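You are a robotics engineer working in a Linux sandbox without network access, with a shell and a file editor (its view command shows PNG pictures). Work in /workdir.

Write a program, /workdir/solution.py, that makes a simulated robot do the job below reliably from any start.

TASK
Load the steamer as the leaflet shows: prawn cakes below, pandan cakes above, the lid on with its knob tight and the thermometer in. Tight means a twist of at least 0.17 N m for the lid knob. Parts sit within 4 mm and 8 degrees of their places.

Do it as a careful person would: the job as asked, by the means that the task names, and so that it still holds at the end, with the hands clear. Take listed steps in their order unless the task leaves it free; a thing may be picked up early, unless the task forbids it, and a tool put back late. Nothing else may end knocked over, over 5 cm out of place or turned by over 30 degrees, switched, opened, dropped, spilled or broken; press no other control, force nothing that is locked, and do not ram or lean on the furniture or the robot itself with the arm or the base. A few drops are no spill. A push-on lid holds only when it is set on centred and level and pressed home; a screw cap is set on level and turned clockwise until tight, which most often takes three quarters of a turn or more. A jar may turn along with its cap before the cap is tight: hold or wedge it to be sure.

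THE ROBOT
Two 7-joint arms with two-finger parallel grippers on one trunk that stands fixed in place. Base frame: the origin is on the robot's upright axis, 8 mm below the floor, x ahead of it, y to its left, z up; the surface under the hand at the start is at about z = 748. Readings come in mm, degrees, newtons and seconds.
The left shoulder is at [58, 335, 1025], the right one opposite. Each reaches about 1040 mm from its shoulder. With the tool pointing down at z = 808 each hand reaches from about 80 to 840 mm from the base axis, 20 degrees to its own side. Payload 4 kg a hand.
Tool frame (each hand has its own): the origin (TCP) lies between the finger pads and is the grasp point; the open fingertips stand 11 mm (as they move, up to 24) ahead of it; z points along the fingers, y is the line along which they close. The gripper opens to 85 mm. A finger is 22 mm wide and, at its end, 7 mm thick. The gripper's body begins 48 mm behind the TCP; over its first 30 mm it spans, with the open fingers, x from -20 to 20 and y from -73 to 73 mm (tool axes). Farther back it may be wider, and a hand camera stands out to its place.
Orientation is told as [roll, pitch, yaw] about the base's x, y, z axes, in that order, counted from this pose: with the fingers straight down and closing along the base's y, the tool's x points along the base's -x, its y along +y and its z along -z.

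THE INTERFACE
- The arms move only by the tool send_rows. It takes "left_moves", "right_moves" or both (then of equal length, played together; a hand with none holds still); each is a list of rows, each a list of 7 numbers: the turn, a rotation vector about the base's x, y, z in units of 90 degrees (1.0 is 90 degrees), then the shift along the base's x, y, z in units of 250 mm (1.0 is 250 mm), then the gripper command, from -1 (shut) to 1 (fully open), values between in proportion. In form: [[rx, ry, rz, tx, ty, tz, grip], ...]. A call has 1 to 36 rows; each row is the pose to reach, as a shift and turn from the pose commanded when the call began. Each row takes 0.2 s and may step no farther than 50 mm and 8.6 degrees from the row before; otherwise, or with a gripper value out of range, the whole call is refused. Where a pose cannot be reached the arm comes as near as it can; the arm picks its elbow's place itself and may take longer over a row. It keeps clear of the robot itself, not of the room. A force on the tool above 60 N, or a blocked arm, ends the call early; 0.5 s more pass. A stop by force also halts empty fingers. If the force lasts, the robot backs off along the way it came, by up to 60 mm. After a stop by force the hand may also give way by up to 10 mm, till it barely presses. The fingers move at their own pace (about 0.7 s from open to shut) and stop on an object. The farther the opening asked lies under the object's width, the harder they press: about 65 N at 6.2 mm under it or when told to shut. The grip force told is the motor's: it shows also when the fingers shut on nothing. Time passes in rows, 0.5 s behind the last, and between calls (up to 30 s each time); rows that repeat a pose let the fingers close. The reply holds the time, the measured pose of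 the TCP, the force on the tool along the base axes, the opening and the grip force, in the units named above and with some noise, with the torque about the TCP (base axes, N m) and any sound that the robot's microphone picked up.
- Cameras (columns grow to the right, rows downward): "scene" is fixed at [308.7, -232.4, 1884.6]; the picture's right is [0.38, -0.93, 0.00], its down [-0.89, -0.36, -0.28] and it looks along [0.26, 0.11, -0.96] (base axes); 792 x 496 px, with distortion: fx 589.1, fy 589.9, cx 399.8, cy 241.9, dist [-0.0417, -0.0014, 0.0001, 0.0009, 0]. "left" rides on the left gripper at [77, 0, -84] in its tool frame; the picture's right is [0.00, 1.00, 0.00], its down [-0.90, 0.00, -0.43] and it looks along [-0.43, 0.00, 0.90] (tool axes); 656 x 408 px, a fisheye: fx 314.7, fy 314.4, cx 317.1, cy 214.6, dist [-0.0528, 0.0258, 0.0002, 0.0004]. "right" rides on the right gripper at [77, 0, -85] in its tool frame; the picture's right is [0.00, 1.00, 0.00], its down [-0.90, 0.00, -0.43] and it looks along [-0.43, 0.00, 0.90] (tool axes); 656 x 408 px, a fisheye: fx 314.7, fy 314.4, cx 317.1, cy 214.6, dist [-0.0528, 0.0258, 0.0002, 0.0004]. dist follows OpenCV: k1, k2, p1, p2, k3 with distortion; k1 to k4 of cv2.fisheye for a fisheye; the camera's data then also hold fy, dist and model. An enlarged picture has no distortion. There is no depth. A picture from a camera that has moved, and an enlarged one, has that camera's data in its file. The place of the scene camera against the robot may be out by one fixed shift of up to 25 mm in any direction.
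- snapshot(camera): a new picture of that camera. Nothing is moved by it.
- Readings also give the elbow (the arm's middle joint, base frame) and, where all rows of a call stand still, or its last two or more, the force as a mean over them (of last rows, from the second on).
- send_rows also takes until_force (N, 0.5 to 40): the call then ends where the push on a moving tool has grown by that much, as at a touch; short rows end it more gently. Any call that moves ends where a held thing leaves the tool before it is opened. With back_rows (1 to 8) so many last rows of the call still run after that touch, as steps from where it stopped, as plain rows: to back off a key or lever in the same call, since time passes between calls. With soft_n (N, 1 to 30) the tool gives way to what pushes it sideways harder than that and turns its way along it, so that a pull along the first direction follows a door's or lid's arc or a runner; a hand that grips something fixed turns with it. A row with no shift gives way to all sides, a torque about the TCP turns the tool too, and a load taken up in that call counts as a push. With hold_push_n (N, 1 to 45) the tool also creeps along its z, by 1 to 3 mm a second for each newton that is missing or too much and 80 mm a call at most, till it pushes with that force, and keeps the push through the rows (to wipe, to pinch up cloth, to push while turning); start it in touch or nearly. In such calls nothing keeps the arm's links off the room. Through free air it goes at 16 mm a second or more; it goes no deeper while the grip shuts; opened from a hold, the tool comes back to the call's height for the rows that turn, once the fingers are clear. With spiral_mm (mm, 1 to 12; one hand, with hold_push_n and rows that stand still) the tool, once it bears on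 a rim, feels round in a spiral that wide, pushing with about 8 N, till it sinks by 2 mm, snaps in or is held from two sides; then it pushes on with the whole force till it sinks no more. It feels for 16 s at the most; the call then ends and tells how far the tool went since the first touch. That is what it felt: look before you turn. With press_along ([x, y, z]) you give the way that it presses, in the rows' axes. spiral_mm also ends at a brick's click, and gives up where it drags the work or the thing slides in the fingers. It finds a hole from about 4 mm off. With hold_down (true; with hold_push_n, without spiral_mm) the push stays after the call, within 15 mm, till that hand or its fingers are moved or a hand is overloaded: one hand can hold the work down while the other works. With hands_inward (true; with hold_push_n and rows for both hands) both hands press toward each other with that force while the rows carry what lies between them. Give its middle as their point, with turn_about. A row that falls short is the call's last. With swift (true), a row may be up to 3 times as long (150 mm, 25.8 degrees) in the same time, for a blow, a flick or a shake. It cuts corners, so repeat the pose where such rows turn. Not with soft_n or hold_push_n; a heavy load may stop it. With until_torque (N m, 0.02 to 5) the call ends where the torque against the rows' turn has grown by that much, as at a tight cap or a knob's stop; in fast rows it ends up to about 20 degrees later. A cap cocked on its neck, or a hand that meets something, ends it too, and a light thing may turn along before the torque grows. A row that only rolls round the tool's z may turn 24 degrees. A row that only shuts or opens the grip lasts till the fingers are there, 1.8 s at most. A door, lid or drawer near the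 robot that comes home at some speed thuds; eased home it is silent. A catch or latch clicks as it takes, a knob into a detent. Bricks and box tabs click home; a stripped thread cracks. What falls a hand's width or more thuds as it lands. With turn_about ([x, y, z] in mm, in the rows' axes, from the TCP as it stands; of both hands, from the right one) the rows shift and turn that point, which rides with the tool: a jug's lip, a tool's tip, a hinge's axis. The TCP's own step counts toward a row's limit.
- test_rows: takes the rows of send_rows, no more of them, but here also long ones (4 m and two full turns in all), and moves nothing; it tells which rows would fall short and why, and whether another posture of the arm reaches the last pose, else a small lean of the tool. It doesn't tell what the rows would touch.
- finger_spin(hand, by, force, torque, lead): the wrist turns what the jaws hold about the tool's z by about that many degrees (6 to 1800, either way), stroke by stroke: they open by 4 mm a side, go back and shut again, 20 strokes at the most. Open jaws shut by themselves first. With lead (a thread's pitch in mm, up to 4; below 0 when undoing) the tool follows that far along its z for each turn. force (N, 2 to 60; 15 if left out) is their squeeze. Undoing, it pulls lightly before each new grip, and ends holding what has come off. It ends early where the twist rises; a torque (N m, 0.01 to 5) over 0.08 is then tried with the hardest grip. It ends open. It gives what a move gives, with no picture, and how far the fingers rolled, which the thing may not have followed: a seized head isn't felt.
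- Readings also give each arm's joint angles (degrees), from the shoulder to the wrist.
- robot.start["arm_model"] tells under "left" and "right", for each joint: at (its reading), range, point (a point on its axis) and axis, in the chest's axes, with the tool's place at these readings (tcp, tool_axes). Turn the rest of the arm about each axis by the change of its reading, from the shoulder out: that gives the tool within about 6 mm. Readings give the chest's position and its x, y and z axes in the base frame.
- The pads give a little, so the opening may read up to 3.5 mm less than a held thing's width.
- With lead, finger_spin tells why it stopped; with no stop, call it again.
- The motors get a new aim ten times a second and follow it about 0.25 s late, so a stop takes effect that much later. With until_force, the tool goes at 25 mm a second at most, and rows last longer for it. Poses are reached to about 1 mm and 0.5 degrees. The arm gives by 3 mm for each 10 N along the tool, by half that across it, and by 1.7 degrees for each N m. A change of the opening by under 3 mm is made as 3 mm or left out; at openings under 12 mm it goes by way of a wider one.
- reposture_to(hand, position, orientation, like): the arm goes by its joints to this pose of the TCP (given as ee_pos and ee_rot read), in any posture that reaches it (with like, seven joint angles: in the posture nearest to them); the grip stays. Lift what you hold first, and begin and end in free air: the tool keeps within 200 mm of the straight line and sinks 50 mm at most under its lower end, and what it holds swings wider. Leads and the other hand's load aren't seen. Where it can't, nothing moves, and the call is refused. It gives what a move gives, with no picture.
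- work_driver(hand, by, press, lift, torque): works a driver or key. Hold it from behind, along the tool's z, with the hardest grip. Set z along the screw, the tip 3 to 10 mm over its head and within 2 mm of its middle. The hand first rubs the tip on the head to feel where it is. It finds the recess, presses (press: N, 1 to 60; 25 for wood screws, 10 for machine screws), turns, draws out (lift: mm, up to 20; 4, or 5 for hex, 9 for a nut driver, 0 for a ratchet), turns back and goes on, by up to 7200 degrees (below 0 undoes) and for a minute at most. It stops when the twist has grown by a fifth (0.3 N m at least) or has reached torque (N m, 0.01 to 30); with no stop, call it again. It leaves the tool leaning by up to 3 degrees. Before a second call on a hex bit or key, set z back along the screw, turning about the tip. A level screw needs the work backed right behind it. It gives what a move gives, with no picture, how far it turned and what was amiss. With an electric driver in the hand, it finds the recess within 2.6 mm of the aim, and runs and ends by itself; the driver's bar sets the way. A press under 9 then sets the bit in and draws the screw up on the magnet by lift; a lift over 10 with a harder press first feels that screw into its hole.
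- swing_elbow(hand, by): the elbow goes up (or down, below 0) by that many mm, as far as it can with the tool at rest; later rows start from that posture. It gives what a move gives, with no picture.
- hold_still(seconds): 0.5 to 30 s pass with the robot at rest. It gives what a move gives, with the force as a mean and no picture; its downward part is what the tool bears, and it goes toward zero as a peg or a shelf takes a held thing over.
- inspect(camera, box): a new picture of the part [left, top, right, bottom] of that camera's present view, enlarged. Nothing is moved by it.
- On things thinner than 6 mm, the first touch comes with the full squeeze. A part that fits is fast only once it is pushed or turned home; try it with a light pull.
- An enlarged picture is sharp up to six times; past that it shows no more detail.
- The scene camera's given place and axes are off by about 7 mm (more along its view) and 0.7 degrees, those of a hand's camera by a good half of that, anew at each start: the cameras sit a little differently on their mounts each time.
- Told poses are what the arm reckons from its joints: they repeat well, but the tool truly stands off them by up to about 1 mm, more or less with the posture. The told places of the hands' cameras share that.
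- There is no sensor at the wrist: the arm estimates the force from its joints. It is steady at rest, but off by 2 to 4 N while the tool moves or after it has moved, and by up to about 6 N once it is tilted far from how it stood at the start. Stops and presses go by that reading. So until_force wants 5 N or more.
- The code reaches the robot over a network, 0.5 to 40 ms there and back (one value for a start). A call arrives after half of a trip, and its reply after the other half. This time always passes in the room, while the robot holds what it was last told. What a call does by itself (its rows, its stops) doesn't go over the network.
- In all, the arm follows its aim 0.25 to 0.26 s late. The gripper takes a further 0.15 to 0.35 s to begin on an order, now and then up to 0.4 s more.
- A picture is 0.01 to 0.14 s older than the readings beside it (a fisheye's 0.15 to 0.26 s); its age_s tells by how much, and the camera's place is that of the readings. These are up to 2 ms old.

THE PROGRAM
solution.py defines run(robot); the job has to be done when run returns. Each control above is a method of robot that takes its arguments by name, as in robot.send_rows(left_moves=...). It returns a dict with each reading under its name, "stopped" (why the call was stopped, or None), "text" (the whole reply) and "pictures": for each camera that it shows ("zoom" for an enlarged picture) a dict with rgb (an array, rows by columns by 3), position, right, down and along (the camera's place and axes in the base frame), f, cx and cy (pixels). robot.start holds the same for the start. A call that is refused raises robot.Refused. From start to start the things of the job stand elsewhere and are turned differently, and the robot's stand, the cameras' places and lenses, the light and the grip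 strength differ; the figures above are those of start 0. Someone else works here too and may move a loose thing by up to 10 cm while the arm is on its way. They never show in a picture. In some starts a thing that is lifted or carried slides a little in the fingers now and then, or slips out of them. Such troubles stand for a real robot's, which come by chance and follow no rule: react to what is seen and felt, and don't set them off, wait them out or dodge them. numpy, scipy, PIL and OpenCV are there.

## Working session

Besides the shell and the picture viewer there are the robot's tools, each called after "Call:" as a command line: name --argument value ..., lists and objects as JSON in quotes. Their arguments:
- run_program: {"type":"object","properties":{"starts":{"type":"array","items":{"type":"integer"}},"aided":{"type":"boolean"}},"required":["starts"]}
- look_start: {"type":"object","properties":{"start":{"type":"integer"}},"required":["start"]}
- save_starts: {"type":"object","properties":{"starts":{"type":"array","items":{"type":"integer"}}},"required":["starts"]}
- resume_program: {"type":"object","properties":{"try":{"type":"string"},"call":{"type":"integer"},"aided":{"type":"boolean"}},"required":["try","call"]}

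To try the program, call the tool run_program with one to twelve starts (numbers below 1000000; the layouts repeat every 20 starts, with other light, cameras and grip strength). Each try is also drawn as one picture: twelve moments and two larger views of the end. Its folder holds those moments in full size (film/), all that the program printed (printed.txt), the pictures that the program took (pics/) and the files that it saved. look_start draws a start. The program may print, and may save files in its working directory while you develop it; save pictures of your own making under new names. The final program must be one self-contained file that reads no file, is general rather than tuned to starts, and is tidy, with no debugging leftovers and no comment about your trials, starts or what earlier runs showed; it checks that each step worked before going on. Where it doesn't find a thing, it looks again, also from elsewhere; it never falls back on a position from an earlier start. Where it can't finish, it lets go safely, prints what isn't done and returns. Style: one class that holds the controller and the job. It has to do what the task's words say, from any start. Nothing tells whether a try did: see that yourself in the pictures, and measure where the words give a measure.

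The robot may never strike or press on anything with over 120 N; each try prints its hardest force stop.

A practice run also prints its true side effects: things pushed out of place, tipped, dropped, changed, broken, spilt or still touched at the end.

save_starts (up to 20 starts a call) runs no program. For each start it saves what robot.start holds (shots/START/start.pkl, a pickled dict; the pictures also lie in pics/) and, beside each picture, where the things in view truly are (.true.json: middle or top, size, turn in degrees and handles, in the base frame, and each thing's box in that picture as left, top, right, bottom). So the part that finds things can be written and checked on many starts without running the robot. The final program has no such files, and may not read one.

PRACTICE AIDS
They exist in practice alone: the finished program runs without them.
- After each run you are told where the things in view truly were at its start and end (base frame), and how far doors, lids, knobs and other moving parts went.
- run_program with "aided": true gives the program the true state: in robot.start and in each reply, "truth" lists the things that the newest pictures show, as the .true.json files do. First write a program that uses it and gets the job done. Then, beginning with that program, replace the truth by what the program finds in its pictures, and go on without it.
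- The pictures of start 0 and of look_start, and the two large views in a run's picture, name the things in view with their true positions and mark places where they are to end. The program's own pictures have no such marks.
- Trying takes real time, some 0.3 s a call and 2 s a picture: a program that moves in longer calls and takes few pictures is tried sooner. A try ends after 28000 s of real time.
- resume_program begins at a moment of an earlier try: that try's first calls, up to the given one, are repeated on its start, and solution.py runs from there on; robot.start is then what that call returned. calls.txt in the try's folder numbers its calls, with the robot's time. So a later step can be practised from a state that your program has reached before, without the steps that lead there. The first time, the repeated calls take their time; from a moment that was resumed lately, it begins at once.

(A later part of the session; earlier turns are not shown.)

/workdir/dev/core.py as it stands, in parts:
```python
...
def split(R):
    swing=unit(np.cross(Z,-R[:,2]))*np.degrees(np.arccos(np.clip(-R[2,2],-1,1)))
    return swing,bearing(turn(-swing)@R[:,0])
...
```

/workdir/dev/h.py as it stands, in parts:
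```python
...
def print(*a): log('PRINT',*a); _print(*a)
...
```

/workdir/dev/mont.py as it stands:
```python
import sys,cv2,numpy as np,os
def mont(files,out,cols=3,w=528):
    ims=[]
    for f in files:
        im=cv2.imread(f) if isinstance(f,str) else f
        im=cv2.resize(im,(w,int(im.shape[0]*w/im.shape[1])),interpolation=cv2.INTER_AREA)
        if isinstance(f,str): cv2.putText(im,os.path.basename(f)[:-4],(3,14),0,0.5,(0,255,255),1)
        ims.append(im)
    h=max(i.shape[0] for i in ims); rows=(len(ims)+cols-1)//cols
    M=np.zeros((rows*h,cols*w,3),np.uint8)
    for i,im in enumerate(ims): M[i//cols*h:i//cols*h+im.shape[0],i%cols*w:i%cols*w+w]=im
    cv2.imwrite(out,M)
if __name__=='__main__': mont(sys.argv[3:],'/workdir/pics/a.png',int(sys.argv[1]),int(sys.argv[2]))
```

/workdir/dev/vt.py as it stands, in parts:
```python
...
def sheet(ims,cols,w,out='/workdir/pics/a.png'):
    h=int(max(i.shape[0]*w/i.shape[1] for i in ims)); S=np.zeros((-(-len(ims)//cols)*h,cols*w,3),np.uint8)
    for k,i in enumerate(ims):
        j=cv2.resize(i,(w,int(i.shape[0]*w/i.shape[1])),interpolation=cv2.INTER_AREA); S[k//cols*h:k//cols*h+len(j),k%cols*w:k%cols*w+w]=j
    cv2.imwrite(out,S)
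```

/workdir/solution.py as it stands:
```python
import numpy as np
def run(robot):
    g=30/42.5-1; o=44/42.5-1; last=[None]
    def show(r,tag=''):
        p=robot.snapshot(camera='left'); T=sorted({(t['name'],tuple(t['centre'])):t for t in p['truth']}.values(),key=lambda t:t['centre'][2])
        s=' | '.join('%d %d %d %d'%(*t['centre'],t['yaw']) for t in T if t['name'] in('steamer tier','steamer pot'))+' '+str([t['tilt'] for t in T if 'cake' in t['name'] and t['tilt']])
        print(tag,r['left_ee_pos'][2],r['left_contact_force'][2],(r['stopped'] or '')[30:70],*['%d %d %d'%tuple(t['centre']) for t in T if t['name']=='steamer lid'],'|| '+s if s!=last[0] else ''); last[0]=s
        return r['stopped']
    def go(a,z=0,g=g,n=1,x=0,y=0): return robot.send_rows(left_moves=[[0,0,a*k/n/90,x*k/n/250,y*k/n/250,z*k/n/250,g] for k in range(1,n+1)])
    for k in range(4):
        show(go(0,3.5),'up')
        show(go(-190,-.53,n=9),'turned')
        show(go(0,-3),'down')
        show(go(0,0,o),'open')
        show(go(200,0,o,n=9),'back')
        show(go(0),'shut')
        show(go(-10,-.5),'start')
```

```bash
cd /workdir && cat dev/tg.sh dev/st.sh dev/lg.sh dev/vt.py dev/sub.py dev/ed.py; dev/st.sh 035_start310 9 "" 200 | head -50
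```

```text
#!/bin/bash
# tightening log, short
awk "/STEP 9 /{f=1} /STEP 11 /{f=0} f" runs/$1/log.txt | grep -v PIC | sed -E 's/^ *[0-9]+ +[0-9]+ //; s/ +/ /g; s/\[ /[/g; s/ \]/]/g; s/ j \[[^]]*\]//; s/round_knob/rk/; s/ l0 / /; s/\. / /g; s/\.\]/]/g; s/move<set_opening/so/' | cut -c1-${2:-150}
#!/bin/bash
# st.sh run step [pattern] [width]
awk "/STEP $2 /{f=1} /STEP $(($2+1)) /{f=0} f" runs/$1/log.txt | grep -E "${3:-.}" | sed -E 's/^ *[0-9]+ +[0-9]+ //; s/ +/ /g; s/\[ /[/g; s/ \]/]/g; s/steamer //; s/thermometer/th/; s/stopped in row ([0-9]+) \((left|right) hand\): the force on the tool changed.*/TOUCH/; s/\. / /g; s/\.\]/]/g' | cut -c1-${4:-170}
#!/bin/bash
# lg.sh run pattern [width]
grep -E "$2" runs/$1/log.txt | sed -E 's/^ *[0-9]+ +[0-9]+ //; s/ +/ /g; s/\[ /[/g; s/ \]/]/g; s/steamer //; s/stopped in row ([0-9]+) \((left|right) hand\): the force on the tool changed.*/TOUCH/' | cut -c1-${3:-170}
import sys,pickle,glob,time,os
sys.path.insert(0,'/workdir/dev')
from sol import *
from mont import mont
np.set_printoptions(precision=2,suppress=True,linewidth=220)
def load(f,x=None):
    p=pickle.load(open(f+'.pkl','rb'))
    if isinstance(p['hand'],str):
        h=p['hand']; p['name']=h; p['hand']=(*p['poses'][h],p.get('opening',{h:85})[h])
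    return p if x is None else corrected(p,x[p['name']])
def corrected(pic,x):
    A=np.stack([pic['right'],pic['down'],pic['along']],1); B=A@turn(x[3:6])
    return {**pic,'position':pic['position']+A@x[:3],'right':B[:,0],'down':B[:,1],'along':B[:,2]}
def draw(pic,items,k=1):
    im=cv2.resize(pic['rgb'][...,::-1],None,fx=k,fy=k,interpolation=cv2.INTER_CUBIC)
    for shape,f in items:
        for u in outline(pic,shape,f[0],f[1])[1]:
            u=(u+.5+.5j)*k-.5-.5j; cv2.circle(im,(int(u.real*16),int(u.imag*16)),20,(255,0,255),-1,cv2.LINE_AA,4)
    return im
def truth(run): return pickle.load(open(run+'/truth.pkl','rb'))
def get(T,n,p): return sorted([t for t in T if t['name']==n],key=lambda t:norm(np.array(t['centre'][:2])-p[:2]))[0]
def foot(t): return np.array([*t['centre'][:2],t['foot_top_z'][0]])
import json
def shot(s,h):
    st=pickle.load(open(f'/workdir/shots/{s}/start.pkl','rb')); p=dict(st['pictures'][h])
    p['hand']=(np.array(st[h+'_ee_pos']),Rotation.from_euler('xyz',st[h+'_ee_rot'],degrees=True).as_matrix()@np.diag([-1.,1,-1]),85)
    T={}
    for c in('scene','left','right'):
        for t in json.load(open(f'/workdir/shots/{s}/pics/000_{c}.true.json'))['things']: T[(t['name'],tuple(t['centre']))]=t
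    return p,list(T.values())
SHOTS=list(range(20))+list(range(200,260))
def pl(run,n):
    p=pickle.load(open(f'/workdir/runs/{run}/p{n:03d}.pkl','rb')); p['rgb']=cv2.imdecode(p.pop('png'),1); return p
def drawf(pic,fs,k=1): return draw(pic,[(f.shape,(f.at,f.axes)) for f in fs],k)
def pics_of(run,caller):
    return [int(l.split('PIC')[1].split()[0]) for l in open(f'/workdir/runs/{run}/log.txt') if ' PIC ' in l and l.split()[-1]==caller]
def sheet(ims,cols,w,out='/workdir/pics/a.png'):
    h=int(max(i.shape[0]*w/i.shape[1] for i in ims)); S=np.zeros((-(-len(ims)//cols)*h,cols*w,3),np.uint8)
    for k,i in enumerate(ims):
        j=cv2.resize(i,(w,int(i.shape[0]*w/i.shape[1])),interpolation=cv2.INTER_AREA); S[k//cols*h:k//cols*h+len(j),k%cols*w:k%cols*w+w]=j
    cv2.imwrite(out,S)
def sub(f,a,b,n=1):
    f='/workdir/dev/'+f+'.py'; s=open(f).read(); assert s.count(a)==n,(f,a,s.count(a)); open(f,'w').write(s.replace(a,b))
def between(f,a,z,b):
    """replace from start of a up to (not including) z"""
    f='/workdir/dev/'+f+'.py'; s=open(f).read(); assert s.count(a)==1,(f,a,s.count(a)); i=s.index(a); j=s.index(z,i+len(a)); open(f,'w').write(s[:i]+b+s[j:])
from sub import *
between('p3','    def set_knob(self):','    def tighten(self):','''    def brought(self, name):
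        return name in self.parts and self.on_steamer(self.parts[name].at)

    def knob_on(self, seat):
        self.look_down("right", seat, 200, leans=(-5, 50))
        seen = fit(self.picture("right", seat + Z * 15, 45), KNOB, [(seat, UPRIGHT)], 8, SLIDE)
        return seen.score > 0.4 and norm(seen.at - seat) < 5

    def set_knob(self):
        seat = self.parts["lid"].at + Z * KNOB_SEAT
        if self.brought("knob") and self.knob_on(seat):
            return True
        self.examine("right", "knob", KNOB)
        self.note_clutter(self.picture("right"))
        self.carry("right", "knob", seat, 0)

''')
sub('p3','''        if name not in self.parts or not self.on_steamer(self.parts[name].at):
''','''        if not self.brought(name):
''')
sub('p3','''if "thermometer" in self.parts and self.on_steamer(self.parts["thermometer"].at) and self.gauge_in():''','''if self.brought("thermometer") and self.gauge_in():''')
sub('p3','''        for lift in [-3] + [3] * (1200 // half):
''','''        for _ in range(1300 // half):
''')
sub('p3','''            tight = self.stroke(seat + Z * lift, ahead - half, lean)
''','''            if self.screwed < 720:
                self.round_knob(seat - Z * 0.5, ahead + half - 10, lean)
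            tight = self.stroke(seat + Z * 3, ahead - half, lean)
''')
sub('p3','''            self.move(hand, by=Z * 20, shift=10)
        return tight
''','''            self.move(hand, by=Z * 20, shift=10)
        self.screwed *= tight                     # a knob that never gets tight has not taken the thread
        return tight
''')
sub('p3','''        place = self.steady_top(pic).at + hole
''','''        with suppress(RuntimeError):
            place = self.steady_top(pic).at + hole
''')
sub('p3','except (RuntimeError, self.robot.Refused) as setback:','except Exception as setback:',2)
sub('p3','''        for hand in SIDE:
            self.park(hand)
        print(''','''        self.persist(self.stand_back, 3)
        print(''')
sub('p3','''    def let_go(self, hand):''','''    def stand_back(self):
        for hand in SIDE:
            self.park(hand)
        return True

    def let_go(self, hand):''')
#302 STEP 9 tighten
#303 r travel<look_down [401.1 10.6 1052] h-18 l25 e [0.3 0.5 -0.6] 0.3 F [1.9 -1.1 1.7] M0.06 o 85.2 0.0 j [76 19 22 88 18 67 -80] 
#304 PIC 97 right look_closely
#304 locate look_closely lid [431.2 0.9 875.5] yaw -84.2 tilt 0.4 score 0.82 ERR [-0 -0 1.5] yaw -0.2 ttilt 0
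#305 r travel<park [520 -407.4 971] h0 l0 e [0 0.5 -0.2] 0.2 F [1.8 -0.4 1.2] M0.10 o 85.2 0.0 j [9 26 29 89 -14 68 22] 
#306 l travel<tighten [430.4 1.1 970.9] h-142 l0 e [-0.8 0.2 0.2] 0.3 F [0.7 -1.6 2.5] M0.09 o 48.3 0.0 j [21 33 -34 82 19 71 85] 
#307 l round_knob<knob_offset [430.4 1.1 971.1] h-142 l0 e [-0.8 0.2 0.4] 0.3 F [0.7 -1.6 2.5] M0.08 o 48.3 0.0 j [21 33 -34 82 19 71 85] GIVE [0 0.3] 1.9 S0
#308 PIC 98 left knob_offset
#308 fit knob_offset lid knob [429.3 0.3 919.7] yaw 0.0 tilt 0.0 score 0.82 ERR [-1.7 -0.7 1.7] yaw 0.0 ttilt 0
#310 l round_knob<knob_offset [430.8 1.3 970.4] h58 l0 e [-0.4 0.4 -0.3] 0.5 F [0.4 -1.8 2.3] M0.22 o 48.3 0.1 j [82 59 96 84 -59 99 -53] GIVE [0 0.3] 1.2 S0
#311 PIC 99 left knob_offset
#311 fit knob_offset lid knob [431.5 1.3 919.7] yaw 0.0 tilt 0.0 score 0.87 ERR [0.5 0.3 1.7] yaw 0.0 ttilt 0
#312 r travel<tighten [438.2 -66.4 946.5] h-84 l55 e [0.1 1.1 -0.1] 0.1 F [2.1 0.8 1.4] M0.37 o 24.0 0.0 j [17 33 22 114 -71 75 -35] 
#313 r move<tighten [438.2 -67.7 924.2] h-84 l55 e [0.1 -0.2 -0.4] 0.2 F [1.9 -0.3 0.8] M0.33 o 24.0 0.1 j [16 36 21 114 -72 74 -31] 
#314 l round_knob<tighten [430 1.7 950.4] h58 l0 e [-0.4 0.9 -0.3] 0.4 F [0.4 -1.2 2.6] M0.35 o 48.3 0.0 j [83 60 95 86 -60 96 -52] GIVE [0.1 0.1] 1.9 S0
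#315 r move<set_opening [438.1 -67.4 924.4] h-84 l55 e [0 0.1 -0.2] 0.2 F [1.9 -0.3 0.9] M0.32 o 18.0 0.0 j [16 36 21 114 -72 74 -31] 
#316 l move<set_opening [430.3 1.8 950.8] h58 l0 e [-0.1 1 0.1] 0.5 F [-0.3 -1 2.6] M0.33 o 34.8 20.7 j [83 60 95 86 -60 96 -52] 
#317 l round_knob<tighten [430.4 0.9 951] h48 l0 e [0 0.1 0.8] 0.4 F [0 -0.1 4] M0.23 o 34.8 19.9 j [83 59 94 86 -59 96 -42] GIVE [0 0.1] 1.9 S0
#318 l round_knob<stroke [429.8 1.3 952.2] h48 l0 e [-0.6 0.5 -1.4] 0.5 F [1.5 -0.6 -0.6] M0.18 o 34.8 20.0 j [83 59 94 86 -59 96 -42] GIVE [0.1 0.1] 1.9 S10
#319 l round_knob<stroke [430.9 1.7 953.6] h-142 l0 e [0.5 0.9 -0] 0.4 F [0.1 -0.7 -0.3] M0.10 o 34.8 20.2 j [10 41 -57 84 35 74 72] GIVE [0.2 -0.1] 1.9 S10
#320 l round_knob<tighten [429.9 1.2 950.6] h-142 l0 e [-0.5 0.4 0.5] 0.3 F [1.1 -1.5 2.9] M0.05 o 34.8 20.7 j [10 41 -56 84 35 74 72] GIVE [0.1 0.1] 2.2 S200
#321 l move<set_opening [429.8 1.3 950.6] h-142 l0 e [-0.6 0.5 0.5] 0.3 F [0.5 -1.5 2] M0.13 o 44.1 0.1 j [10 41 -56 84 35 73 72] 
#323 l round_knob<tighten [429.4 0.8 950.5] h58 l0 e [-1 0 0.4] 0.3 F [1 -1.1 0.6] M0.03 o 44.1 0.0 j [83 55 88 86 -54 90 -55] GIVE [0.1 -0] 2.1 S200
#324 l move<set_opening [430 1.2 950.6] h58 l0 e [-0.4 0.4 0.5] 0.5 F [0.9 -1 -0.1] M0.00 o 34.8 17.5 j [82 55 88 86 -54 91 -55] 
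#325 l round_knob<tighten [430.1 1.1 950.6] h48 l0 e [-0.3 0.3 1] 0.4 F [0.3 -1 2.7] M0.23 o 34.8 17.7 j [82 53 85 86 -53 89 -46] GIVE [0 0.1] 2.0 S200
#326 l round_knob<stroke [430 1.2 952.2] h48 l0 e [-0.4 0.4 -0.9] 0.5 F [0.4 -0.7 -2.3] M0.13 o 34.8 17.5 j [82 53 86 86 -52 89 -46] GIVE [0.1 0.1] 1.9 S210
#327 l round_knob<stroke [431.3 2.3 952.9] h-142 l0 e [0.9 1.5 -0.2] 0.6 F [0 -1 -0.4] M0.16 o 34.8 17.4 j [7 46 -66 84 42 78 66] GIVE [0.2 -0] 0.7 S210
#328 l round_knob<tighten [430 1.6 949.8] h-142 l0 e [-0.4 0.8 0.2] 0.5 F [-0.9 -1 2.9] M0.12 o 34.8 17.7 j [7 46 -66 84 42 77 66] GIVE [0.1 0.1] 1.0 S400
#329 l move<set_opening [430 1.6 949.5] h-142 l0 e [-0.4 0.8 -0.1] 0.5 F [-1 -1.1 1.8] M0.22 o 44.4 0.1 j [7 46 -66 84 42 77 66] 
#331 l round_knob<tighten [429.7 1 950.5] h58 l0 e [-0.7 0.2 0.9] 0.2 F [1.1 -1.6 0.2] M0.04 o 44.4 0.1 j [83 55 88 86 -55 91 -55] GIVE [0 0.1] 1.4 S400
#332 l move<set_opening [430.4 1.6 949.9] h58 l0 e [0 0.8 0.3] 0.2 F [0.7 -0.9 0.6] M0.15 o 34.8 18.5 j [83 55 88 87 -55 90 -55] 
#333 l round_knob<tighten [430.4 1.4 949.4] h48 l0 e [0 0.6 0.3] 0.1 F [0.1 -1.3 1.2] M0.01 o 34.8 17.5 j [82 53 86 86 -53 89 -46] GIVE [0 -0] 1.0 S400
#334 l round_knob<stroke [430.2 1.5 951.5] h48 l0 e [-0.2 0.7 -1] 0.4 F [1 -1.5 -1.8] M0.01 o 34.8 17.6 j [82 53 86 86 -53 89 -46] GIVE [0.2 -0] 1.3 S410
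#335 l round_knob<stroke [431.1 2 951.7] h-142 l0 e [0.7 1.2 -0.8] 0.3 F [1.6 -0.4 -2.3] M0.21 o 34.8 17.7 j [7 46 -66 83 42 78 66] GIVE [0.3 -0.2] 1.7 S410
#336 l round_knob<tighten [430.2 1 949.4] h-142 l0 e [-0.2 0.2 0.4] 0.3 F [1.5 -2.7 0.8] M0.14 o 34.8 17.5 j [7 46 -66 84 42 77 66] GIVE [0 0.1] 1.8 S600
#337 l move<set_opening [430.2 1 949.4] h-142 l0 e [-0.2 0.2 0.4] 0.3 F [1.1 -2.2 1.9] M0.15 o 44.1 0.1 j [7 46 -66 84 42 77 66] 
#339 l round_knob<tighten [429.3 1 949.4] h58 l0 e [-1.1 0.2 0.4] 0.4 F [0.7 -0.6 1.3] M0.24 o 44.1 0.1 j [83 55 88 86 -55 91 -55] GIVE [0 -0] 1.6 S600
#340 l move<set_opening [429.7 1.3 949.2] h58 l0 e [-0.7 0.5 0.2] 0.4 F [1 -0.1 1.7] M0.27 o 34.5 17.8 j [83 55 88 86 -55 91 -55] 
#341 l round_knob<tighten [429.8 1.1 949.1] h48 l0 e [-0.6 0.3 0.6] 0.3 F [0.4 -0.9 4] M0.13 o 34.5 17.7 j [82 54 86 86 -53 89 -46] GIVE [0 -0] 1.7 S600
#342 l round_knob<stroke [429.9 1.2 951.3] h48 l0 e [-0.5 0.4 -0.7] 0.4 F [0.7 -0.9 -1.4] M-0.02 o 34.5 18.4 j [82 54 86 86 -53 89 -46] GIVE [0.1 -0] 1.7 S610
#343 l round_knob<stroke [430.4 1.4 951] h-142 l0 e [0 0.6 -1] 0.3 F [1.4 -1 -0.2] M0.11 o 34.5 17.6 j [7 46 -66 83 42 78 67] GIVE [0 -0] -0.2 S610
#344 l round_knob<tighten [429.8 1.3 948.4] h-142 l0 e [-0.6 0.5 -0] 0.3 F [0.6 -1.3 1.2] M0.25 o 34.5 18.2 j [7 46 -66 84 42 77 66] GIVE [0 -0] -0.1 S800
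#345 l move<set_opening [429.8 1.3 948.5] h-142 l0 e [-0.6 0.5 0.1] 0.3 F [0.9 -1.4 1.7] M0.27 o 44.1 0.0 j [7 46 -66 84 42 77 66] 
#347 l round_knob<tighten [429.7 1.5 947.8] h58 l0 e [-0.7 0.7 -0.6] 0.3 F [-0.2 -1.4 1.1] M0.12 o 44.1 0.2 j [83 56 88 86 -55 91 -55] GIVE [0 -0] 0.4 S800
#348 l move<set_opening [429.5 1 949] h58 l0 e [-0.9 0.2 0.6] 0.2 F [-0.2 -1.1 3.1] M0.15 o 34.8 17.8 j [83 55 88 86 -55 91 -55] 
#349 l round_knob<stroke [429.6 1.3 950.4] h58 l0 e [-0.8 0.5 -1] 0.2 F [0.1 -1.6 -1.5] M0.11 o 34.8 17.6 j [83 55 89 86 -55 91 -55] GIVE [0.1 -0] 0.5 S800
#351 l round_knob<stroke [430.3 1.4 951] h-142 l0 e [-0.1 0.6 -0.4] 0.2 F [0.1 -0.2 -1] M0.11 o 34.8 17.5 j [7 46 -66 83 42 78 67] GIVE [0.1 -0.1] 1.2 S800
#352 l round_knob<tighten [429.8 0.6 948.7] h-142 l0 e [-0.6 -0.2 0.8] 0.2 F [0.1 -0.7 2.5] M0.18 o 34.8 17.4 j [7 46 -66 84 42 77 66] GIVE [0 -0] 1.5 S1000
#353 l move<set_opening [430 1.7 947.6] h-142 l0 e [-0.4 0.9 -0.3] 0.2 F [0.4 -0.9 1.7] M0.20 o 44.1 0.1 j [7 46 -66 84 42 77 66] 
#355 l round_knob<tighten [429.7 0.5 947.9] h58 l0 e [-0.7 -0.3 0] 0.2 F [0.7 -1.4 1.9] M0.25 o 44.1 0.0 j [83 56 89 87 -55 91 -55] GIVE [0 -0] 1.5 S1000
```

```bash
cd /workdir && find . -name "boss*" | head; ls pics | head -30; grep -E "PIC" runs/035_start305/log.txt | tail -14; df -h . | tail -1
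```

```text
./runs/005_start0/boss55.pkl
./runs/005_start0/boss15.pkl
./runs/005_start0/boss55.png
./runs/005_start0/boss15.png
a.png
b.png
m0.png
m12.png
m16.png
m4.png
m8.png
 555   499 #297 PIC 91 left knob_offset
 559   503 #300 PIC 92 left knob_offset
 888   642 #390 PIC 93 right look_closely
 891   645 #392 PIC 94 right sweep
 894   645 #393 PIC 95 right likely_places
 896   645 #394 PIC 96 right likely_places
 897   645 #395 PIC 97 right likely_places
 898   645 #396 PIC 98 right likely_places
 902   651 #398 PIC 99 right look_closely
 905   655 #400 PIC 100 right look_closely
 906   655 #401 PIC 101 right insert_gauge
 924   666 #403 PIC 102 right grasp
 936   678 #409 PIC 103 right regard
 954   696 #417 PIC 104 right gauge_in
/dev/vda        252G  8.8G   73G  11% /
```

```bash
cd /workdir/dev && python3 -c "
from vt import *
ims=[cv2.imread('/workdir/runs/005_start0/%s.png'%n) for n in('boss55','boss15','lid55','knob55')]
sheet(ims,2,600)"
```

```text
(no output)
```

View /workdir/pics/a.png

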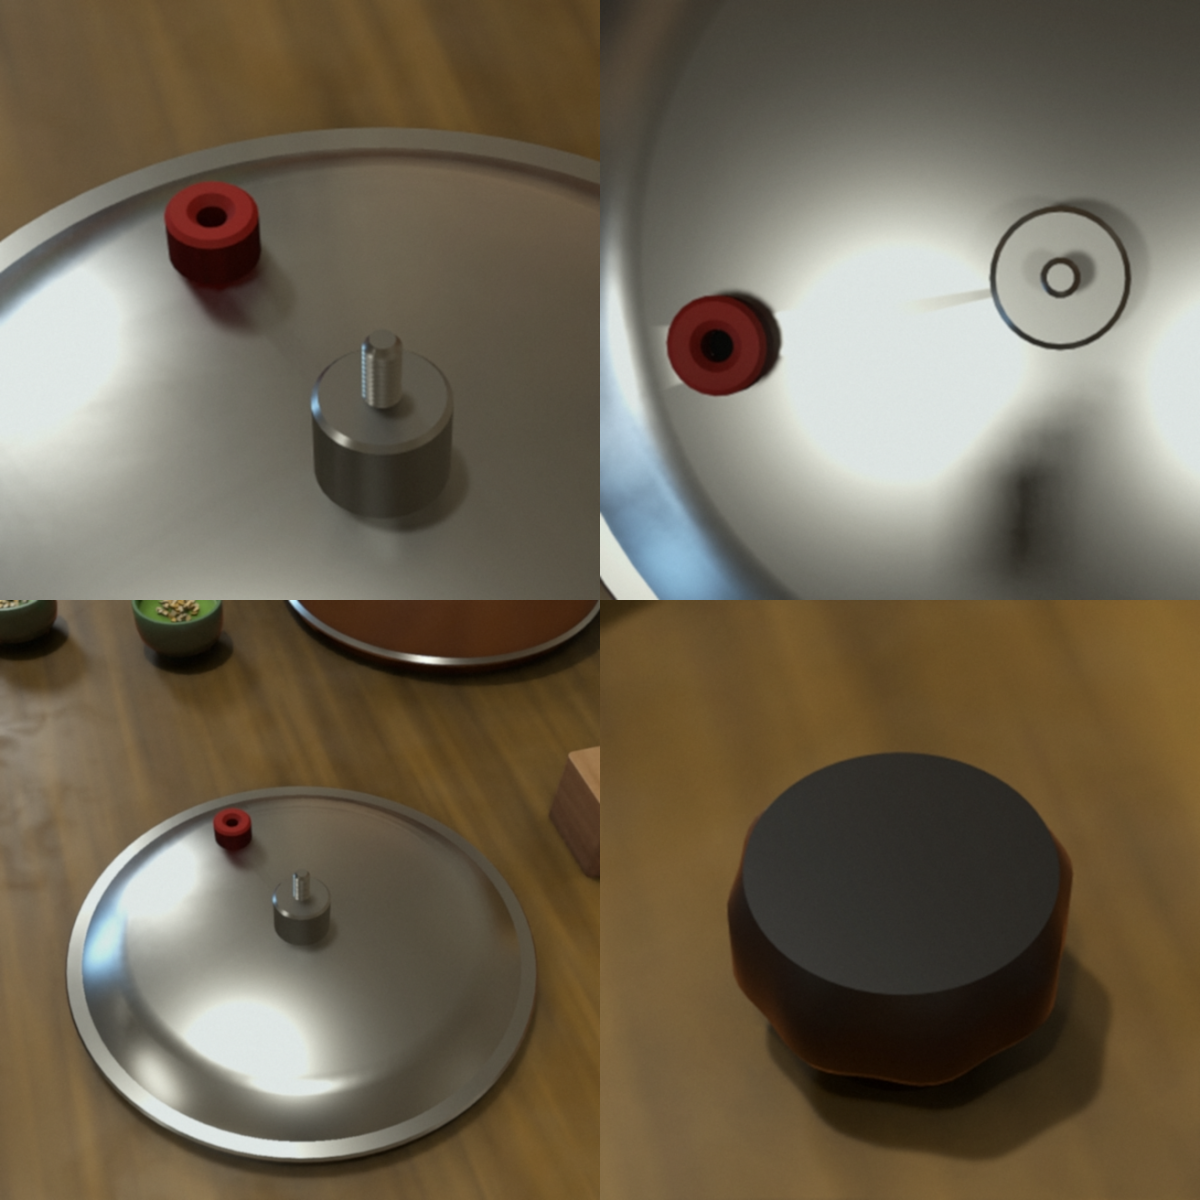

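```bash
cd /workdir && cat > dev/e0.py <<'E'
import numpy as np
def run(robot):
    G={'left':30,'right':18}; last=[None]
    def show(r,tag=''):
        p=robot.snapshot(camera='right'); T=sorted({(t['name'],tuple(t['centre'])):t for t in p['truth']}.values(),key=lambda t:t['centre'][2])
        s=' | '.join('%d %d %d %d'%(*t['centre'],t['yaw']) for t in T if t['name'] in('steamer tier','steamer pot'))+' '+str([t['tilt'] for t in T if 'cake' in t['name'] and t['tilt']])
        print(tag,*[x for h in('left','right') for x in(h[0].upper(),*r[h+'_ee_pos'],'a',r[h+'_ee_rot'][2],'F',*r[h+'_contact_force'],'M',r[h+'_moment'][2],'o',r[h+'_opening'],r[h+'_gripper_force'])],(r['stopped'] or '')[:150],*['%s %d %d %d y%d t%d'%(t['name'][-4:],*t['centre'],t['yaw'],t['tilt']) for t in T if t['name'] in('steamer lid','lid knob')],'|| '+s if s!=last[0] else ''); last[0]=s
        return r['stopped']
    def go(a=0,z=0,g=None,n=1,x=0,y=0,h='left',**kw):
        if g is not None: G[h]=g
        return robot.send_rows(**{h+'_moves':[[0,0,a*k/n/90,x*k/n/250,y*k/n/250,z*k/n/250,G[h]/42.5-1] for k in range(1,n+1)]},**kw)
    def text(r): print([l[:300] for l in r['text'].split('\n') if not l.startswith(('stops so','left_','right_','chest','left joints','right joints'))])
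E
cat dev/e0.py - > solution.py <<'E'
    show(go(g=44),'open')
    show(go(g=0,h='right'),'pinch')
    show(go(z=3,h='right'),'up3')
    show(go(z=2,h='right'),'up5')
    show(robot.hold_still(seconds=10),'wait')
    show(go(z=5),'left up')
    show(go(-60,n=3),'left turn')
    r=robot.finger_spin(hand='left',by=360,force=20,torque=0.25,lead=1); text(r); show(r,'spin')
    r=robot.finger_spin(hand='left',by=1500,force=20,torque=0.25,lead=1); text(r); show(r,'spin')
E
```

```text
(no output)
```

Call:
resume_program --try "035_start310" --call 317 --aided true

```text
start 310: the program ran to its end; ended at 663 s after 18 calls; force stops 0; side effects: steam lid is still touched; picture: runs/040_start310/film.png
truly, at the start (base frame, mm): steamer pot middle [433.0, 2.0, 768.0], turned 96.0 degrees; steamer tier middle [581.0, 265.0, 753.0], turned -86.0 degrees; prawn rice cake middle [389.0, 381.0, 743.0], turned -162.0 degrees; prawn rice cake middle [326.0, 296.0, 743.0], turned -107.0 degrees; prawn rice cake middle [379.0, 149.0, 743.0], turned -82.0 degrees; prawn rice cake middle [436.0, 313.0, 743.0], turned -79.0 degrees; prawn rice cake middle [316.0, 447.0, 743.0], turned -1.0 degrees; steamer tier middle [592.0, -206.0, 753.0], turned -80.0 degrees; pandan rice cake middle [476.0, 461.0, 743.0], turned 110.0 degrees; pandan rice cake middle [324.0, 215.0, 743.0], turned 73.0 degrees; pandan rice cake middle [409.0, 223.0, 743.0], turned -84.0 degrees; pandan rice cake middle [366.0, -152.0, 743.0], turned 156.0 degrees; pandan rice cake middle [431.0, -258.0, 743.0], turned -33.0 degrees; steamer lid middle [463.0, -508.0, 756.0], turned 180.0 degrees; thermometer middle [758.0, -352.0, 741.0], turned -19.0 degrees; lid knob middle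 [715.0, -496.0, 742.0], turned -126.0 degrees
truly, at the end (base frame, mm): steamer pot middle [433.0, 2.0, 768.0], turned 96.0 degrees; steamer tier middle [433.0, 1.0, 821.0], turned -84.0 degrees; steamer tier middle [432.0, 1.0, 859.0], turned -84.0 degrees; steamer lid middle [431.0, 1.0, 903.0], turned -85.0 degrees; thermometer middle [758.0, -352.0, 741.0], turned -19.0 degrees; lid knob middle [431.0, 2.0, 929.0], turned -138.0 degrees; steamer leaflet middle [828.0, -76.0, 863.0], turned -83.0 degrees; thermometer rest middle [623.0, -428.0, 747.0], turned -85.0 degrees
open L 430.2 1.0 949.8 a -131.8 F 0.4 -0.4 1.5 M 0.2 o 44.1 0.1 R 438.0 -67.3 924.5 a 96.0 F 1.9 -0.3 0.8 M 0.33 o 18.0 0.1   lid 430 1 900 y-84 t0 knob 430 1 930 y-88 t0 || 433 2 768 96 | 433 1 821 -84 | 432 1 859 -84 []
pinch L 430.2 1.0 950.1 a -131.8 F 0.3 -0.5 1.4 M 0.19 o 44.1 0.1 R 438.0 -67.3 924.5 a 96.0 F 1.9 -0.3 0.9 M 0.34 o 15.9 30.6   lid 430 1 900 y-84 t0 knob 430 1 930 y-88 t0 
up3 L 430.2 1.0 950.0 a -131.8 F 0.3 -0.4 1.5 M 0.2 o 44.1 0.1 R 438.0 -67.6 926.6 a 96.0 F 3.1 1.3 0.2 M 0.46 o 15.9 30.8   lid 430 0 902 y-84 t1 knob 430 1 932 y-88 t1 
up5 L 430.3 1.0 950.0 a -131.8 F 0.3 -0.4 1.5 M 0.2 o 44.1 0.0 R 438.1 -67.1 928.8 a 96.1 F 1.3 1.4 0.1 M 0.22 o 15.9 31.4   lid 431 1 903 y-84 t2 knob 430 1 933 y-88 t2 
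wait L 430.3 1.0 950.0 a -131.8 F 0.3 -0.4 1.5 M 0.2 o 44.1 0.0 R 438.0 -67.2 928.6 a 96.0 F 1.4 1.5 0.4 M 0.22 o 15.9 30.9   lid 430 1 903 y-84 t2 knob 430 1 933 y-88 t2 
left up L 429.8 1.2 955.4 a -131.8 F 0.0 -1.4 -0.9 M 0.16 o 44.1 0.0 R 438.0 -67.2 928.7 a 96.0 F 1.3 1.6 0.4 M 0.22 o 15.9 30.2   lid 430 1 903 y-84 t2 knob 430 1 933 y-88 t2 
left turn L 430.5 1.3 955.5 a 168.1 F -0.1 -0.6 0.9 M -0.01 o 44.1 0.1 R 438.0 -67.1 928.7 a 96.0 F 1.4 1.5 0.5 M 0.23 o 15.9 30.9   lid 430 1 903 y-84 t2 knob 430 2 933 y-88 t2 
['time_s: 600.1', 'fingers rolled: 360.0', 'strokes: 3']
spin L 429.7 1.7 959.0 a -11.7 F 0.2 -0.3 0.9 M 0.16 o 50.7 0.0 R 437.8 -66.9 929.0 a 96.1 F 1.0 0.7 0.3 M 0.18 o 15.9 30.8   lid 431 1 903 y-84 t2 knob 431 2 932 y-88 t2 
['time_s: 662.9', 'fingers rolled: 770.0', 'strokes: 5']
spin L 431.3 2.2 961.2 a -62.1 F 0.6 -2.1 1.2 M 0.18 o 50.4 0.0 R 437.8 -66.9 928.9 a 96.1 F 4.0 -0.1 -0.5 M 0.62 o 15.9 31.1   lid 431 1 903 y-85 t1 knob 431 2 929 y-138 t1
```

```bash
cd /workdir/dev && python3 tj.py 019 020 021 022 023 024 025 026 035 2>&1 | cut -c1-260; for r in 019 020 021 022 023 024 025 026; do d=$(ls -d ../runs/${r}_* | head -1); echo $d $(grep -c load_cake $d/log.txt); done
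```

```text
019_start0; s4 p40 TILT1; s4-4 p45 L1 [2 0]
019_start1; s4 p51 TILT1; s4-4 p58 L0 [ 0 -2]; s4-4 p58 L1 [-1 -2]; s4-4 p61 L1 [-1  3]; s4-4 p69 L1 [2 0]
019_start14
019_start4; s4 p68 TILT1; s4-4 p98 L1 [-2  2]; s4-4 p103 L1 [-2  0]; s4-4 p118 L1 [ 2 -1]
020_start0; s4 p36 TILT1; s6-6 p77 L2 [0 3]; s9-9 p129 L1 [ 2 -2]; s9-9 p129 L2 [ 2 -4]; s9-10 p130 L2 [1 2]; s10-10 p131 L2 [2 1]; s10-10 p132 L2 [-3 -1]
020_start1; s6 p68 TILT1; s6-6 p72 L2 [-1 -2]; s6-6 p96 L2 [1 3]; s6-6 p116 L2 [-2  0]; s6-6 p120 L1 [0 2]; s6-6 p120 L2 [1 3]
020_start14
020_start2; s6 p55 TILT1; s6-6 p59 L2 [2 2]; s9-10 p113 L0 [ 0 -4]; s9-10 p113 L1 [-1 -4]; s9-10 p113 L2 [-3 -4]; s10 p113 TILT3
020_start3; s9-9 p98 L2 [-2 -1]; s9 p98 TILT6; s9-10 p99 L0 [ 2 -1]; s10-10 p100 L0 [ 2 -1]; s10-10 p100 L1 [ 4 -3]; s10-10 p100 L2 [ 5 -3]; s10-10 p101 L1 [-2  2]; s10-10 p101 L2 [-2  3]
020_start4; s6-6 p67 L2 [-2  0]; s6 p67 TILT1; s6-6 p71 L2 [ 1 -2]; s9-9 p105 L1 [-3  1]; s9-9 p105 L2 [-1  2]; s9-9 p106 L0 [-2 -4]; s9-9 p106 L1 [ 0 -5]; s9-9 p106 L2 [ 0 -7]
021_start0; s9-9 p58 L1 [2 1]; s9-9 p58 L2 [2 1]; s9-9 p60 L2 [-2 -1]
021_start14; s9-9 p59 L2 [-2 -2]
021_start3; s9-9 p55 L1 [ 2 -2]; s9-9 p55 L2 [ 2 -1]; s9-9 p61 L0 [2 0]; s9-9 p61 L1 [3 0]; s9-9 p61 L2 [2 0]; s9-9 p64 L1 [-3 -2]; s9-9 p64 L2 [-3 -1]; s9-9 p65 L1 [0 2]
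021_start4; s5-5 p33 L1 [1 2]; s5-5 p34 L2 [-2  2]; s5-5 p36 L1 [-4 -1]; s5-5 p37 L1 [2 1]; s5-5 p37 L2 [ 2 -1]; s9-9 p76 L2 [-2  0]
022_start0; s9-9 p66 L0 [ 4 -2]; s9-9 p66 L1 [ 7 -2]; s9-9 p66 L2 [5 1]; s9-9 p68 L2 [ 2 -2]
022_start14; s9-9 p56 L2 [0 2]; s9-9 p64 L2 [2 0]; s9-9 p66 L0 [2 1]; s9-9 p66 L1 [2 0]; s9-9 p66 L2 [ 2 -1]
022_start3; s9-9 p66 L2 [-3  0]; s9-9 p73 L2 [3 0]; s9-9 p75 L1 [ 2 -1]; s9-9 p75 L2 [ 3 -1]
022_start4; s7-7 p41 L2 [-2  1]; s9-9 p66 L1 [ 2 -1]; s9-9 p66 L2 [2 0]; s9-9 p73 L2 [2 1]; s9-9 p74 L0 [2 0]; s9-9 p74 L1 [3 0]; s9-9 p74 L2 [2 1]; s9-9 p75 L0 [ 3 -1]; s9-9 p75 L1 [ 2 -1]; s9-9 p75 L2 [ 3 -2]
023_start0
023_start1
023_start13; s9-10 p53 L1 [-2  0]; s9-10 p53 L2 [-3  0]; s10-10 p54 L2 [2 0]
023_start14; s8-8 p47 L2 [0 3]; s9-10 p52 L0 [0 2]; s9-10 p52 L1 [-3  3]; s9-10 p52 L2 [-2 -1]
023_start17; s9-10 p53 L2 [2 0]
023_start18; s7-7 p53 L0 [-1 -3]; s7-7 p53 L1 [ 0 -2]; s9-10 p69 L0 [1 2]; s9-10 p69 L1 [1 3]
023_start5; s9-10 p59 L2 [-2  1]
023_start9
024_start0
024_start12
024_start13; s9-10 p53 L2 [1 2]
024_start14; s7-7 p37 L2 [4 1]; s7-7 p40 L2 [-3  0]; s8-8 p50 L2 [-2  0]; s9-10 p55 L1 [-3  0]; s9-10 p55 L2 [-2  0]; s10-10 p56 L2 [2 0]
024_start5; s9-10 p54 L2 [-2  0]
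024_start9; s8-8 p56 L2 [-2  0]; s9-10 p61 L1 [-2  0]; s11-11 p75 L1 [-1  2]; s11-11 p75 L2 [-2  2]
025_start0; s7-7 p37 L2 [ 2 -1]; s9-10 p55 L2 [2 2]
025_start1
025_start11
025_start14; s9-10 p57 L1 [-2  0]
025_start3; s9-10 p58 L2 [1 2]
025_start4
025_start7
025_start9; s7-7 p41 L2 [1 3]; s7-7 p47 L2 [ 0 -2]; s9-10 p64 L2 [3 0]
026_start10
026_start15
026_start16; s9-10 p99 L2 [1 2]
026_start18; s9-10 p99 L0 [1 2]; s9-10 p99 L1 [0 2]; s9-10 p99 L2 [2 1]; s10 p99 TILT2
026_start19; s9-10 p97 L1 [-1  2]; s9-10 p97 L2 [2 1]; s10-10 p98 L2 [-2  0]
026_start2
026_start6
026_start8; s9-10 p146 L2 [-1  2]
035_start300
035_start301
035_start303; s6-6 p67 L2 [-2 -1]; s6-6 p69 L2 [3 1]; s6 p69 TILT1; s9-10 p105 L1 [2 2]; s9-10 p105 L2 [0 3]; s10-10 p106 L2 [-1 -3]
035_start304; s9-9 p93 L0 [  2 -12]; s9-9 p93 L1 [  4 -14]; s9-9 p93 L2 [  3 -17]
035_start305; s9-10 p93 L1 [0 2]; s9-10 p93 L2 [-1  3]
035_start307
035_start308; s9-9 p105 L0 [  1 -12]; s9-9 p105 L1 [  3 -15]; s9-9 p105 L2 [  3 -17]; s10-10 p109 L1 [0 3]; s10-10 p109 L2 [2 3]
035_start309; s9-10 p97 L1 [ 2 -1]; s9-10 p97 L2 [4 0]; s10 p97 TILT2; s10-10 p98 L2 [-2 -1]
035_start310; s9-10 p100 L1 [-3  1]; s9-10 p100 L2 [-2  0]; s10 p100 TILT3
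035_start311
035_start312
035_start317; s9-10 p94 L2 [2 2]
../runs/019_start0 27
../runs/020_start0 68
../runs/021_start0 0
../runs/022_start0 0
../runs/023_start0 0
../runs/024_start0 0
../runs/025_start0 0
../runs/026_start10 12
```

```bash
cd /workdir && for r in 310 304 308 305; do echo $r; grep -h "move<grasp" runs/035_start$r/log.txt | sed -E 's/.* ([lr]) move.* F (\[[^]]*\]).* o ([0-9.]+) ([0-9.]+) .*/\1 \3 \4/' | awk '$3>3' | tr '\n' ';'; echo; done; dev/st.sh 035_start310 7 "grasp|seat|carry|release" 110
```

```text
310
l 5.1 29.5;l 46.8 17.4;l 47.7 17.3;l 47.1 17.6;l 47.7 17.7;l 47.7 17.1;r 4.8 28.9;r 47.7 17.4;r 47.7 17.5;l 47.1 17.7;l 46.8 17.4;l 47.7 17.3;r 21.9 30.5;r 34.8 18.1;r 32.7 19.9;
304
l 5.3 31.2;l 47.5 17.0;l 47.5 17.4;l 47.5 17.6;l 47.2 17.8;l 47.5 17.3;r 5.0 30.4;r 47.5 17.6;r 47.5 17.7;l 47.2 17.1;l 47.5 17.8;l 47.5 17.5;r 22.1 32.6;r 34.3 17.7;r 33.7 19.3;r 32.7 19.1;
308
l 4.0 57.2;l 47.7 16.1;l 47.7 17.1;l 47.7 17.0;l 47.7 17.3;l 46.7 16.4;r 5.1 59.5;r 47.7 17.9;r 47.7 17.6;l 47.1 16.2;l 46.7 15.6;l 46.7 16.1;r 21.7 60.5;r 34.8 22.9;r 32.9 23.8;
305
l 3.2 49.4;l 47.2 16.1;l 47.6 19.0;l 47.6 16.2;l 47.6 16.0;l 47.2 16.0;r 3.2 49.0;r 47.6 15.7;r 46.8 15.7;l 47.6 15.4;l 47.6 15.0;l 47.2 15.8;r 21.6 52.9;r 34.0 16.0;r 32.8 20.3;
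#261 r travel<grasp [462.5 -507.5 827.3] h-36 l0 e [-0.6 0.6 -0.1] 0.2 F [2 -0.7 -0.7] M0.14 o 45.3 0.0 j [-25
#262 PIC 84 right grasp
#262 fit grasp lid [463.3 -508.3 731.2] yaw -179.4 tilt 0.0 score 0.84 ERR [0.3 -0.3 1.2] yaw 0.6 ttilt 0
#263 r move<grasp [462.8 -508.5 809.3] h-36 l0 e [-0.5 -0.2 -0.1] 0.3 F [1.6 -0.1 0.6] M0.26 o 45.3 0.0 j [-25
#264 r move<grasp [462.3 -507.9 778.9] h-36 l0 e [-1 0.4 -0.5] 0.3 F [1.5 -2 1.3] M0.08 o 45.3 0.1 j [-25 39 -
#266 r move<grasp [463.1 -507.9 803.5] h-36 l0 e [-0.2 0.4 0.1] 0.2 F [2.1 -1.7 -1.4] M0.08 o 21.9 30.5 j [-25
#267 r travel<carry [431.9 1.1 949.1] h60 l0 e [-0.3 0 0] 0.1 F [1.9 -0.9 0.2] M0.01 o 21.9 31.3 j [23 34 -32 
#269 r move<seat [430.7 -1.2 934.7] h60 l3 e [-0.3 0.2 0.5] 0.2 F [1.4 0 -2] M0.17 o 21.9 30.8 j [21 33 -32 88
#270 r move<seat [430.6 -1.1 923.4] h60 l3 e [-0.4 0.3 3.2] 0.2 F [0.4 -0.5 -0.3] M0.32 o 21.9 30.8 j [21 34 -
#272 r move<release [430.3 -1.2 959.5] h60 l3 e [-0.3 -0.1 0.1] 0.4 F [1.5 -2.5 -0.3] M0.12 o 39.9 0.0 j [20 3
```

```bash
cd /workdir && cat dev/e0.py - > solution.py <<'E'
    import cv2
    go(g=50); go(z=60,n=2); show(go(-60,y=60,n=8),'away')
    show(go(g=0,h='right'),'pinch')
    for k in range(4): show(go(z=3,h='right'),'up')
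    show(robot.hold_still(seconds=10),'wait')
    show(go(z=-12,n=3,h='right'),'down')
    go(g=22,h='right'); show(go(z=-6,y=6,n=6,h='right',until_force=5),'deeper')
    show(go(g=0,h='right'),'pinch')
    cv2.imwrite('a.png',robot.snapshot(camera='right')['pictures']['right']['rgb'][...,::-1])
    for k in range(4): show(go(z=3,h='right'),'up')
    show(robot.hold_still(seconds=10),'wait')
E
```

```text
(no output)
```

Call:
resume_program --try "035_start310" --call 317 --aided true

```text
start 310: the program ran to its end; ended at 598 s after 34 calls; force stops 0; side effects: steam lid is still touched; picture: runs/041_start310/film.png
truly, at the start (base frame, mm): steamer pot middle [433.0, 2.0, 768.0], turned 96.0 degrees; steamer tier middle [581.0, 265.0, 753.0], turned -86.0 degrees; prawn rice cake middle [389.0, 381.0, 743.0], turned -162.0 degrees; prawn rice cake middle [326.0, 296.0, 743.0], turned -107.0 degrees; prawn rice cake middle [379.0, 149.0, 743.0], turned -82.0 degrees; prawn rice cake middle [436.0, 313.0, 743.0], turned -79.0 degrees; prawn rice cake middle [316.0, 447.0, 743.0], turned -1.0 degrees; steamer tier middle [592.0, -206.0, 753.0], turned -80.0 degrees; pandan rice cake middle [476.0, 461.0, 743.0], turned 110.0 degrees; pandan rice cake middle [324.0, 215.0, 743.0], turned 73.0 degrees; pandan rice cake middle [409.0, 223.0, 743.0], turned -84.0 degrees; pandan rice cake middle [366.0, -152.0, 743.0], turned 156.0 degrees; pandan rice cake middle [431.0, -258.0, 743.0], turned -33.0 degrees; steamer lid middle [463.0, -508.0, 756.0], turned 180.0 degrees; thermometer middle [758.0, -352.0, 741.0], turned -19.0 degrees; lid knob middle [715.0, -496.0, 742.0], turned -126.0 degrees
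truly, at the end (base frame, mm): steamer pot middle [433.0, 2.0, 768.0], turned 96.0 degrees; steamer tier middle [433.0, 1.0, 821.0], turned -84.0 degrees; steamer tier middle [432.0, 2.0, 859.0], turned -84.0 degrees; pandan rice cake middle [379.0, -4.0, 856.0], turned 176.0 degrees; pandan rice cake middle [479.0, -24.0, 856.0], turned 68.0 degrees; pandan rice cake middle [421.0, -50.0, 856.0], turned -78.0 degrees; steamer lid middle [431.0, 3.0, 908.0], turned -84.0 degrees; thermometer middle [758.0, -352.0, 741.0], turned -19.0 degrees; lid knob middle [430.0, 4.0, 938.0], turned -89.0 degrees; steamer leaflet middle [828.0, -76.0, 863.0], turned -83.0 degrees
inch L 429.7 61.6 1010.0 a 168.5 F 0.9 -2.1 1.8 M -0.06 o 50.1 0.0 R 438.0 -67.3 924.5 a 96.0 F 2.0 -0.1 0.8 M 0.31 o 15.9 31.0   lid 430 1 900 y-84 t0 knob 430 1 930 y-88 t0 
up L 429.8 61.5 1010.1 a 168.5 F 0.8 -2.2 1.8 M -0.06 o 50.1 0.1 R 438.2 -67.1 926.2 a 96.0 F 2.7 1.1 -0.8 M 0.44 o 15.9 30.7   lid 430 1 901 y-84 t1 knob 430 1 931 y-88 t1 
up L 429.8 61.5 1010.1 a 168.5 F 0.9 -2.2 1.8 M -0.05 o 50.1 0.0 R 438.1 -67.1 930.0 a 96.0 F 3.3 0.2 -2.3 M 0.45 o 15.9 31.0   lid 431 1 904 y-84 t2 knob 430 2 934 y-88 t2 
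up L 429.8 61.5 1010.1 a 168.5 F 0.8 -2.2 1.8 M -0.07 o 50.1 0.1 R 438.1 -67.0 932.9 a 96.0 F 3.2 -0.3 -1.5 M 0.47 o 15.9 31.0   lid 431 1 906 y-84 t3 knob 430 2 935 y-88 t3 
up L 429.8 61.5 1010.1 a 168.5 F 0.9 -2.2 1.8 M -0.05 o 50.1 0.1 R 438.2 -67.3 935.7 a 96.0 F 2.3 0.5 -1.9 M 0.34 o 15.9 30.9   lid 430 0 907 y-84 t4 knob 430 3 937 y-88 t4 
wait L 429.8 61.5 1010.1 a 168.5 F 0.8 -2.2 1.7 M -0.05 o 50.1 0.1 R 438.2 -67.3 935.9 a 96.0 F 2.3 0.5 -1.4 M 0.34 o 15.9 31.2   lid 430 1 907 y-84 t4 knob 430 3 937 y-88 t4 
down L 429.7 61.5 1010.1 a 168.5 F 0.8 -2.2 1.7 M -0.05 o 50.1 0.0 R 437.9 -66.9 924.4 a 96.0 F 1.6 2.2 2.5 M 0.44 o 15.9 31.0   lid 430 1 900 y-84 t0 knob 430 1 930 y-88 t0 || 433 2 768 96 | 433 1 821 -84 | 432 2 859 -84 []
deeper L 429.7 61.5 1010.1 a 168.5 F 0.9 -2.2 1.7 M -0.03 o 50.1 0.1 R 438.5 -61.6 920.8 a 96.1 F 1.2 -0.1 4.7 M 0.28 o 22.5 0.3   lid 430 3 900 y-84 t0 knob 430 3 930 y-88 t0 
pinch L 429.7 61.5 1010.1 a 168.5 F 0.9 -2.2 1.7 M -0.03 o 50.1 0.1 R 438.9 -61.3 921.0 a 96.4 F 2.5 -1.1 7.1 M 0.31 o 15.9 31.0   lid 432 4 900 y-84 t0 knob 432 4 930 y-88 t0 
up L 429.8 61.5 1010.1 a 168.5 F 0.9 -2.2 1.7 M -0.03 o 50.1 0.0 R 438.0 -61.4 921.0 a 96.1 F 3.4 -0.4 1.3 M 0.25 o 15.9 31.0   lid 431 3 900 y-84 t0 knob 431 3 930 y-89 t0 
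up L 429.8 61.5 1010.1 a 168.5 F 0.8 -2.3 1.8 M -0.03 o 50.1 0.1 R 437.6 -61.4 923.7 a 96.2 F 1.3 1.6 -0.6 M 0.19 o 15.9 30.6   lid 430 3 902 y-84 t1 knob 430 4 932 y-88 t1 
up L 429.8 61.6 1010.1 a 168.5 F 0.9 -2.2 1.7 M -0.04 o 50.1 0.0 R 437.5 -61.2 926.5 a 96.2 F 1.2 2.8 -1.4 M 0.18 o 15.9 30.7   lid 431 3 905 y-84 t1 knob 431 4 935 y-89 t1 
up L 429.8 61.6 1010.1 a 168.5 F 0.9 -2.2 1.7 M -0.05 o 50.1 0.1 R 437.8 -60.9 930.1 a 96.2 F 0.7 1.8 -1.3 M 0.17 o 15.9 30.7   lid 431 4 908 y-84 t1 knob 431 4 938 y-89 t1 
wait L 429.8 61.5 1010.1 a 168.5 F 0.9 -2.2 1.7 M -0.04 o 50.1 0.0 R 437.8 -60.9 929.9 a 96.2 F 0.6 1.7 -1.3 M 0.18 o 15.9 31.0   lid 431 3 908 y-84 t1 knob 430 4 938 y-89 t1
```

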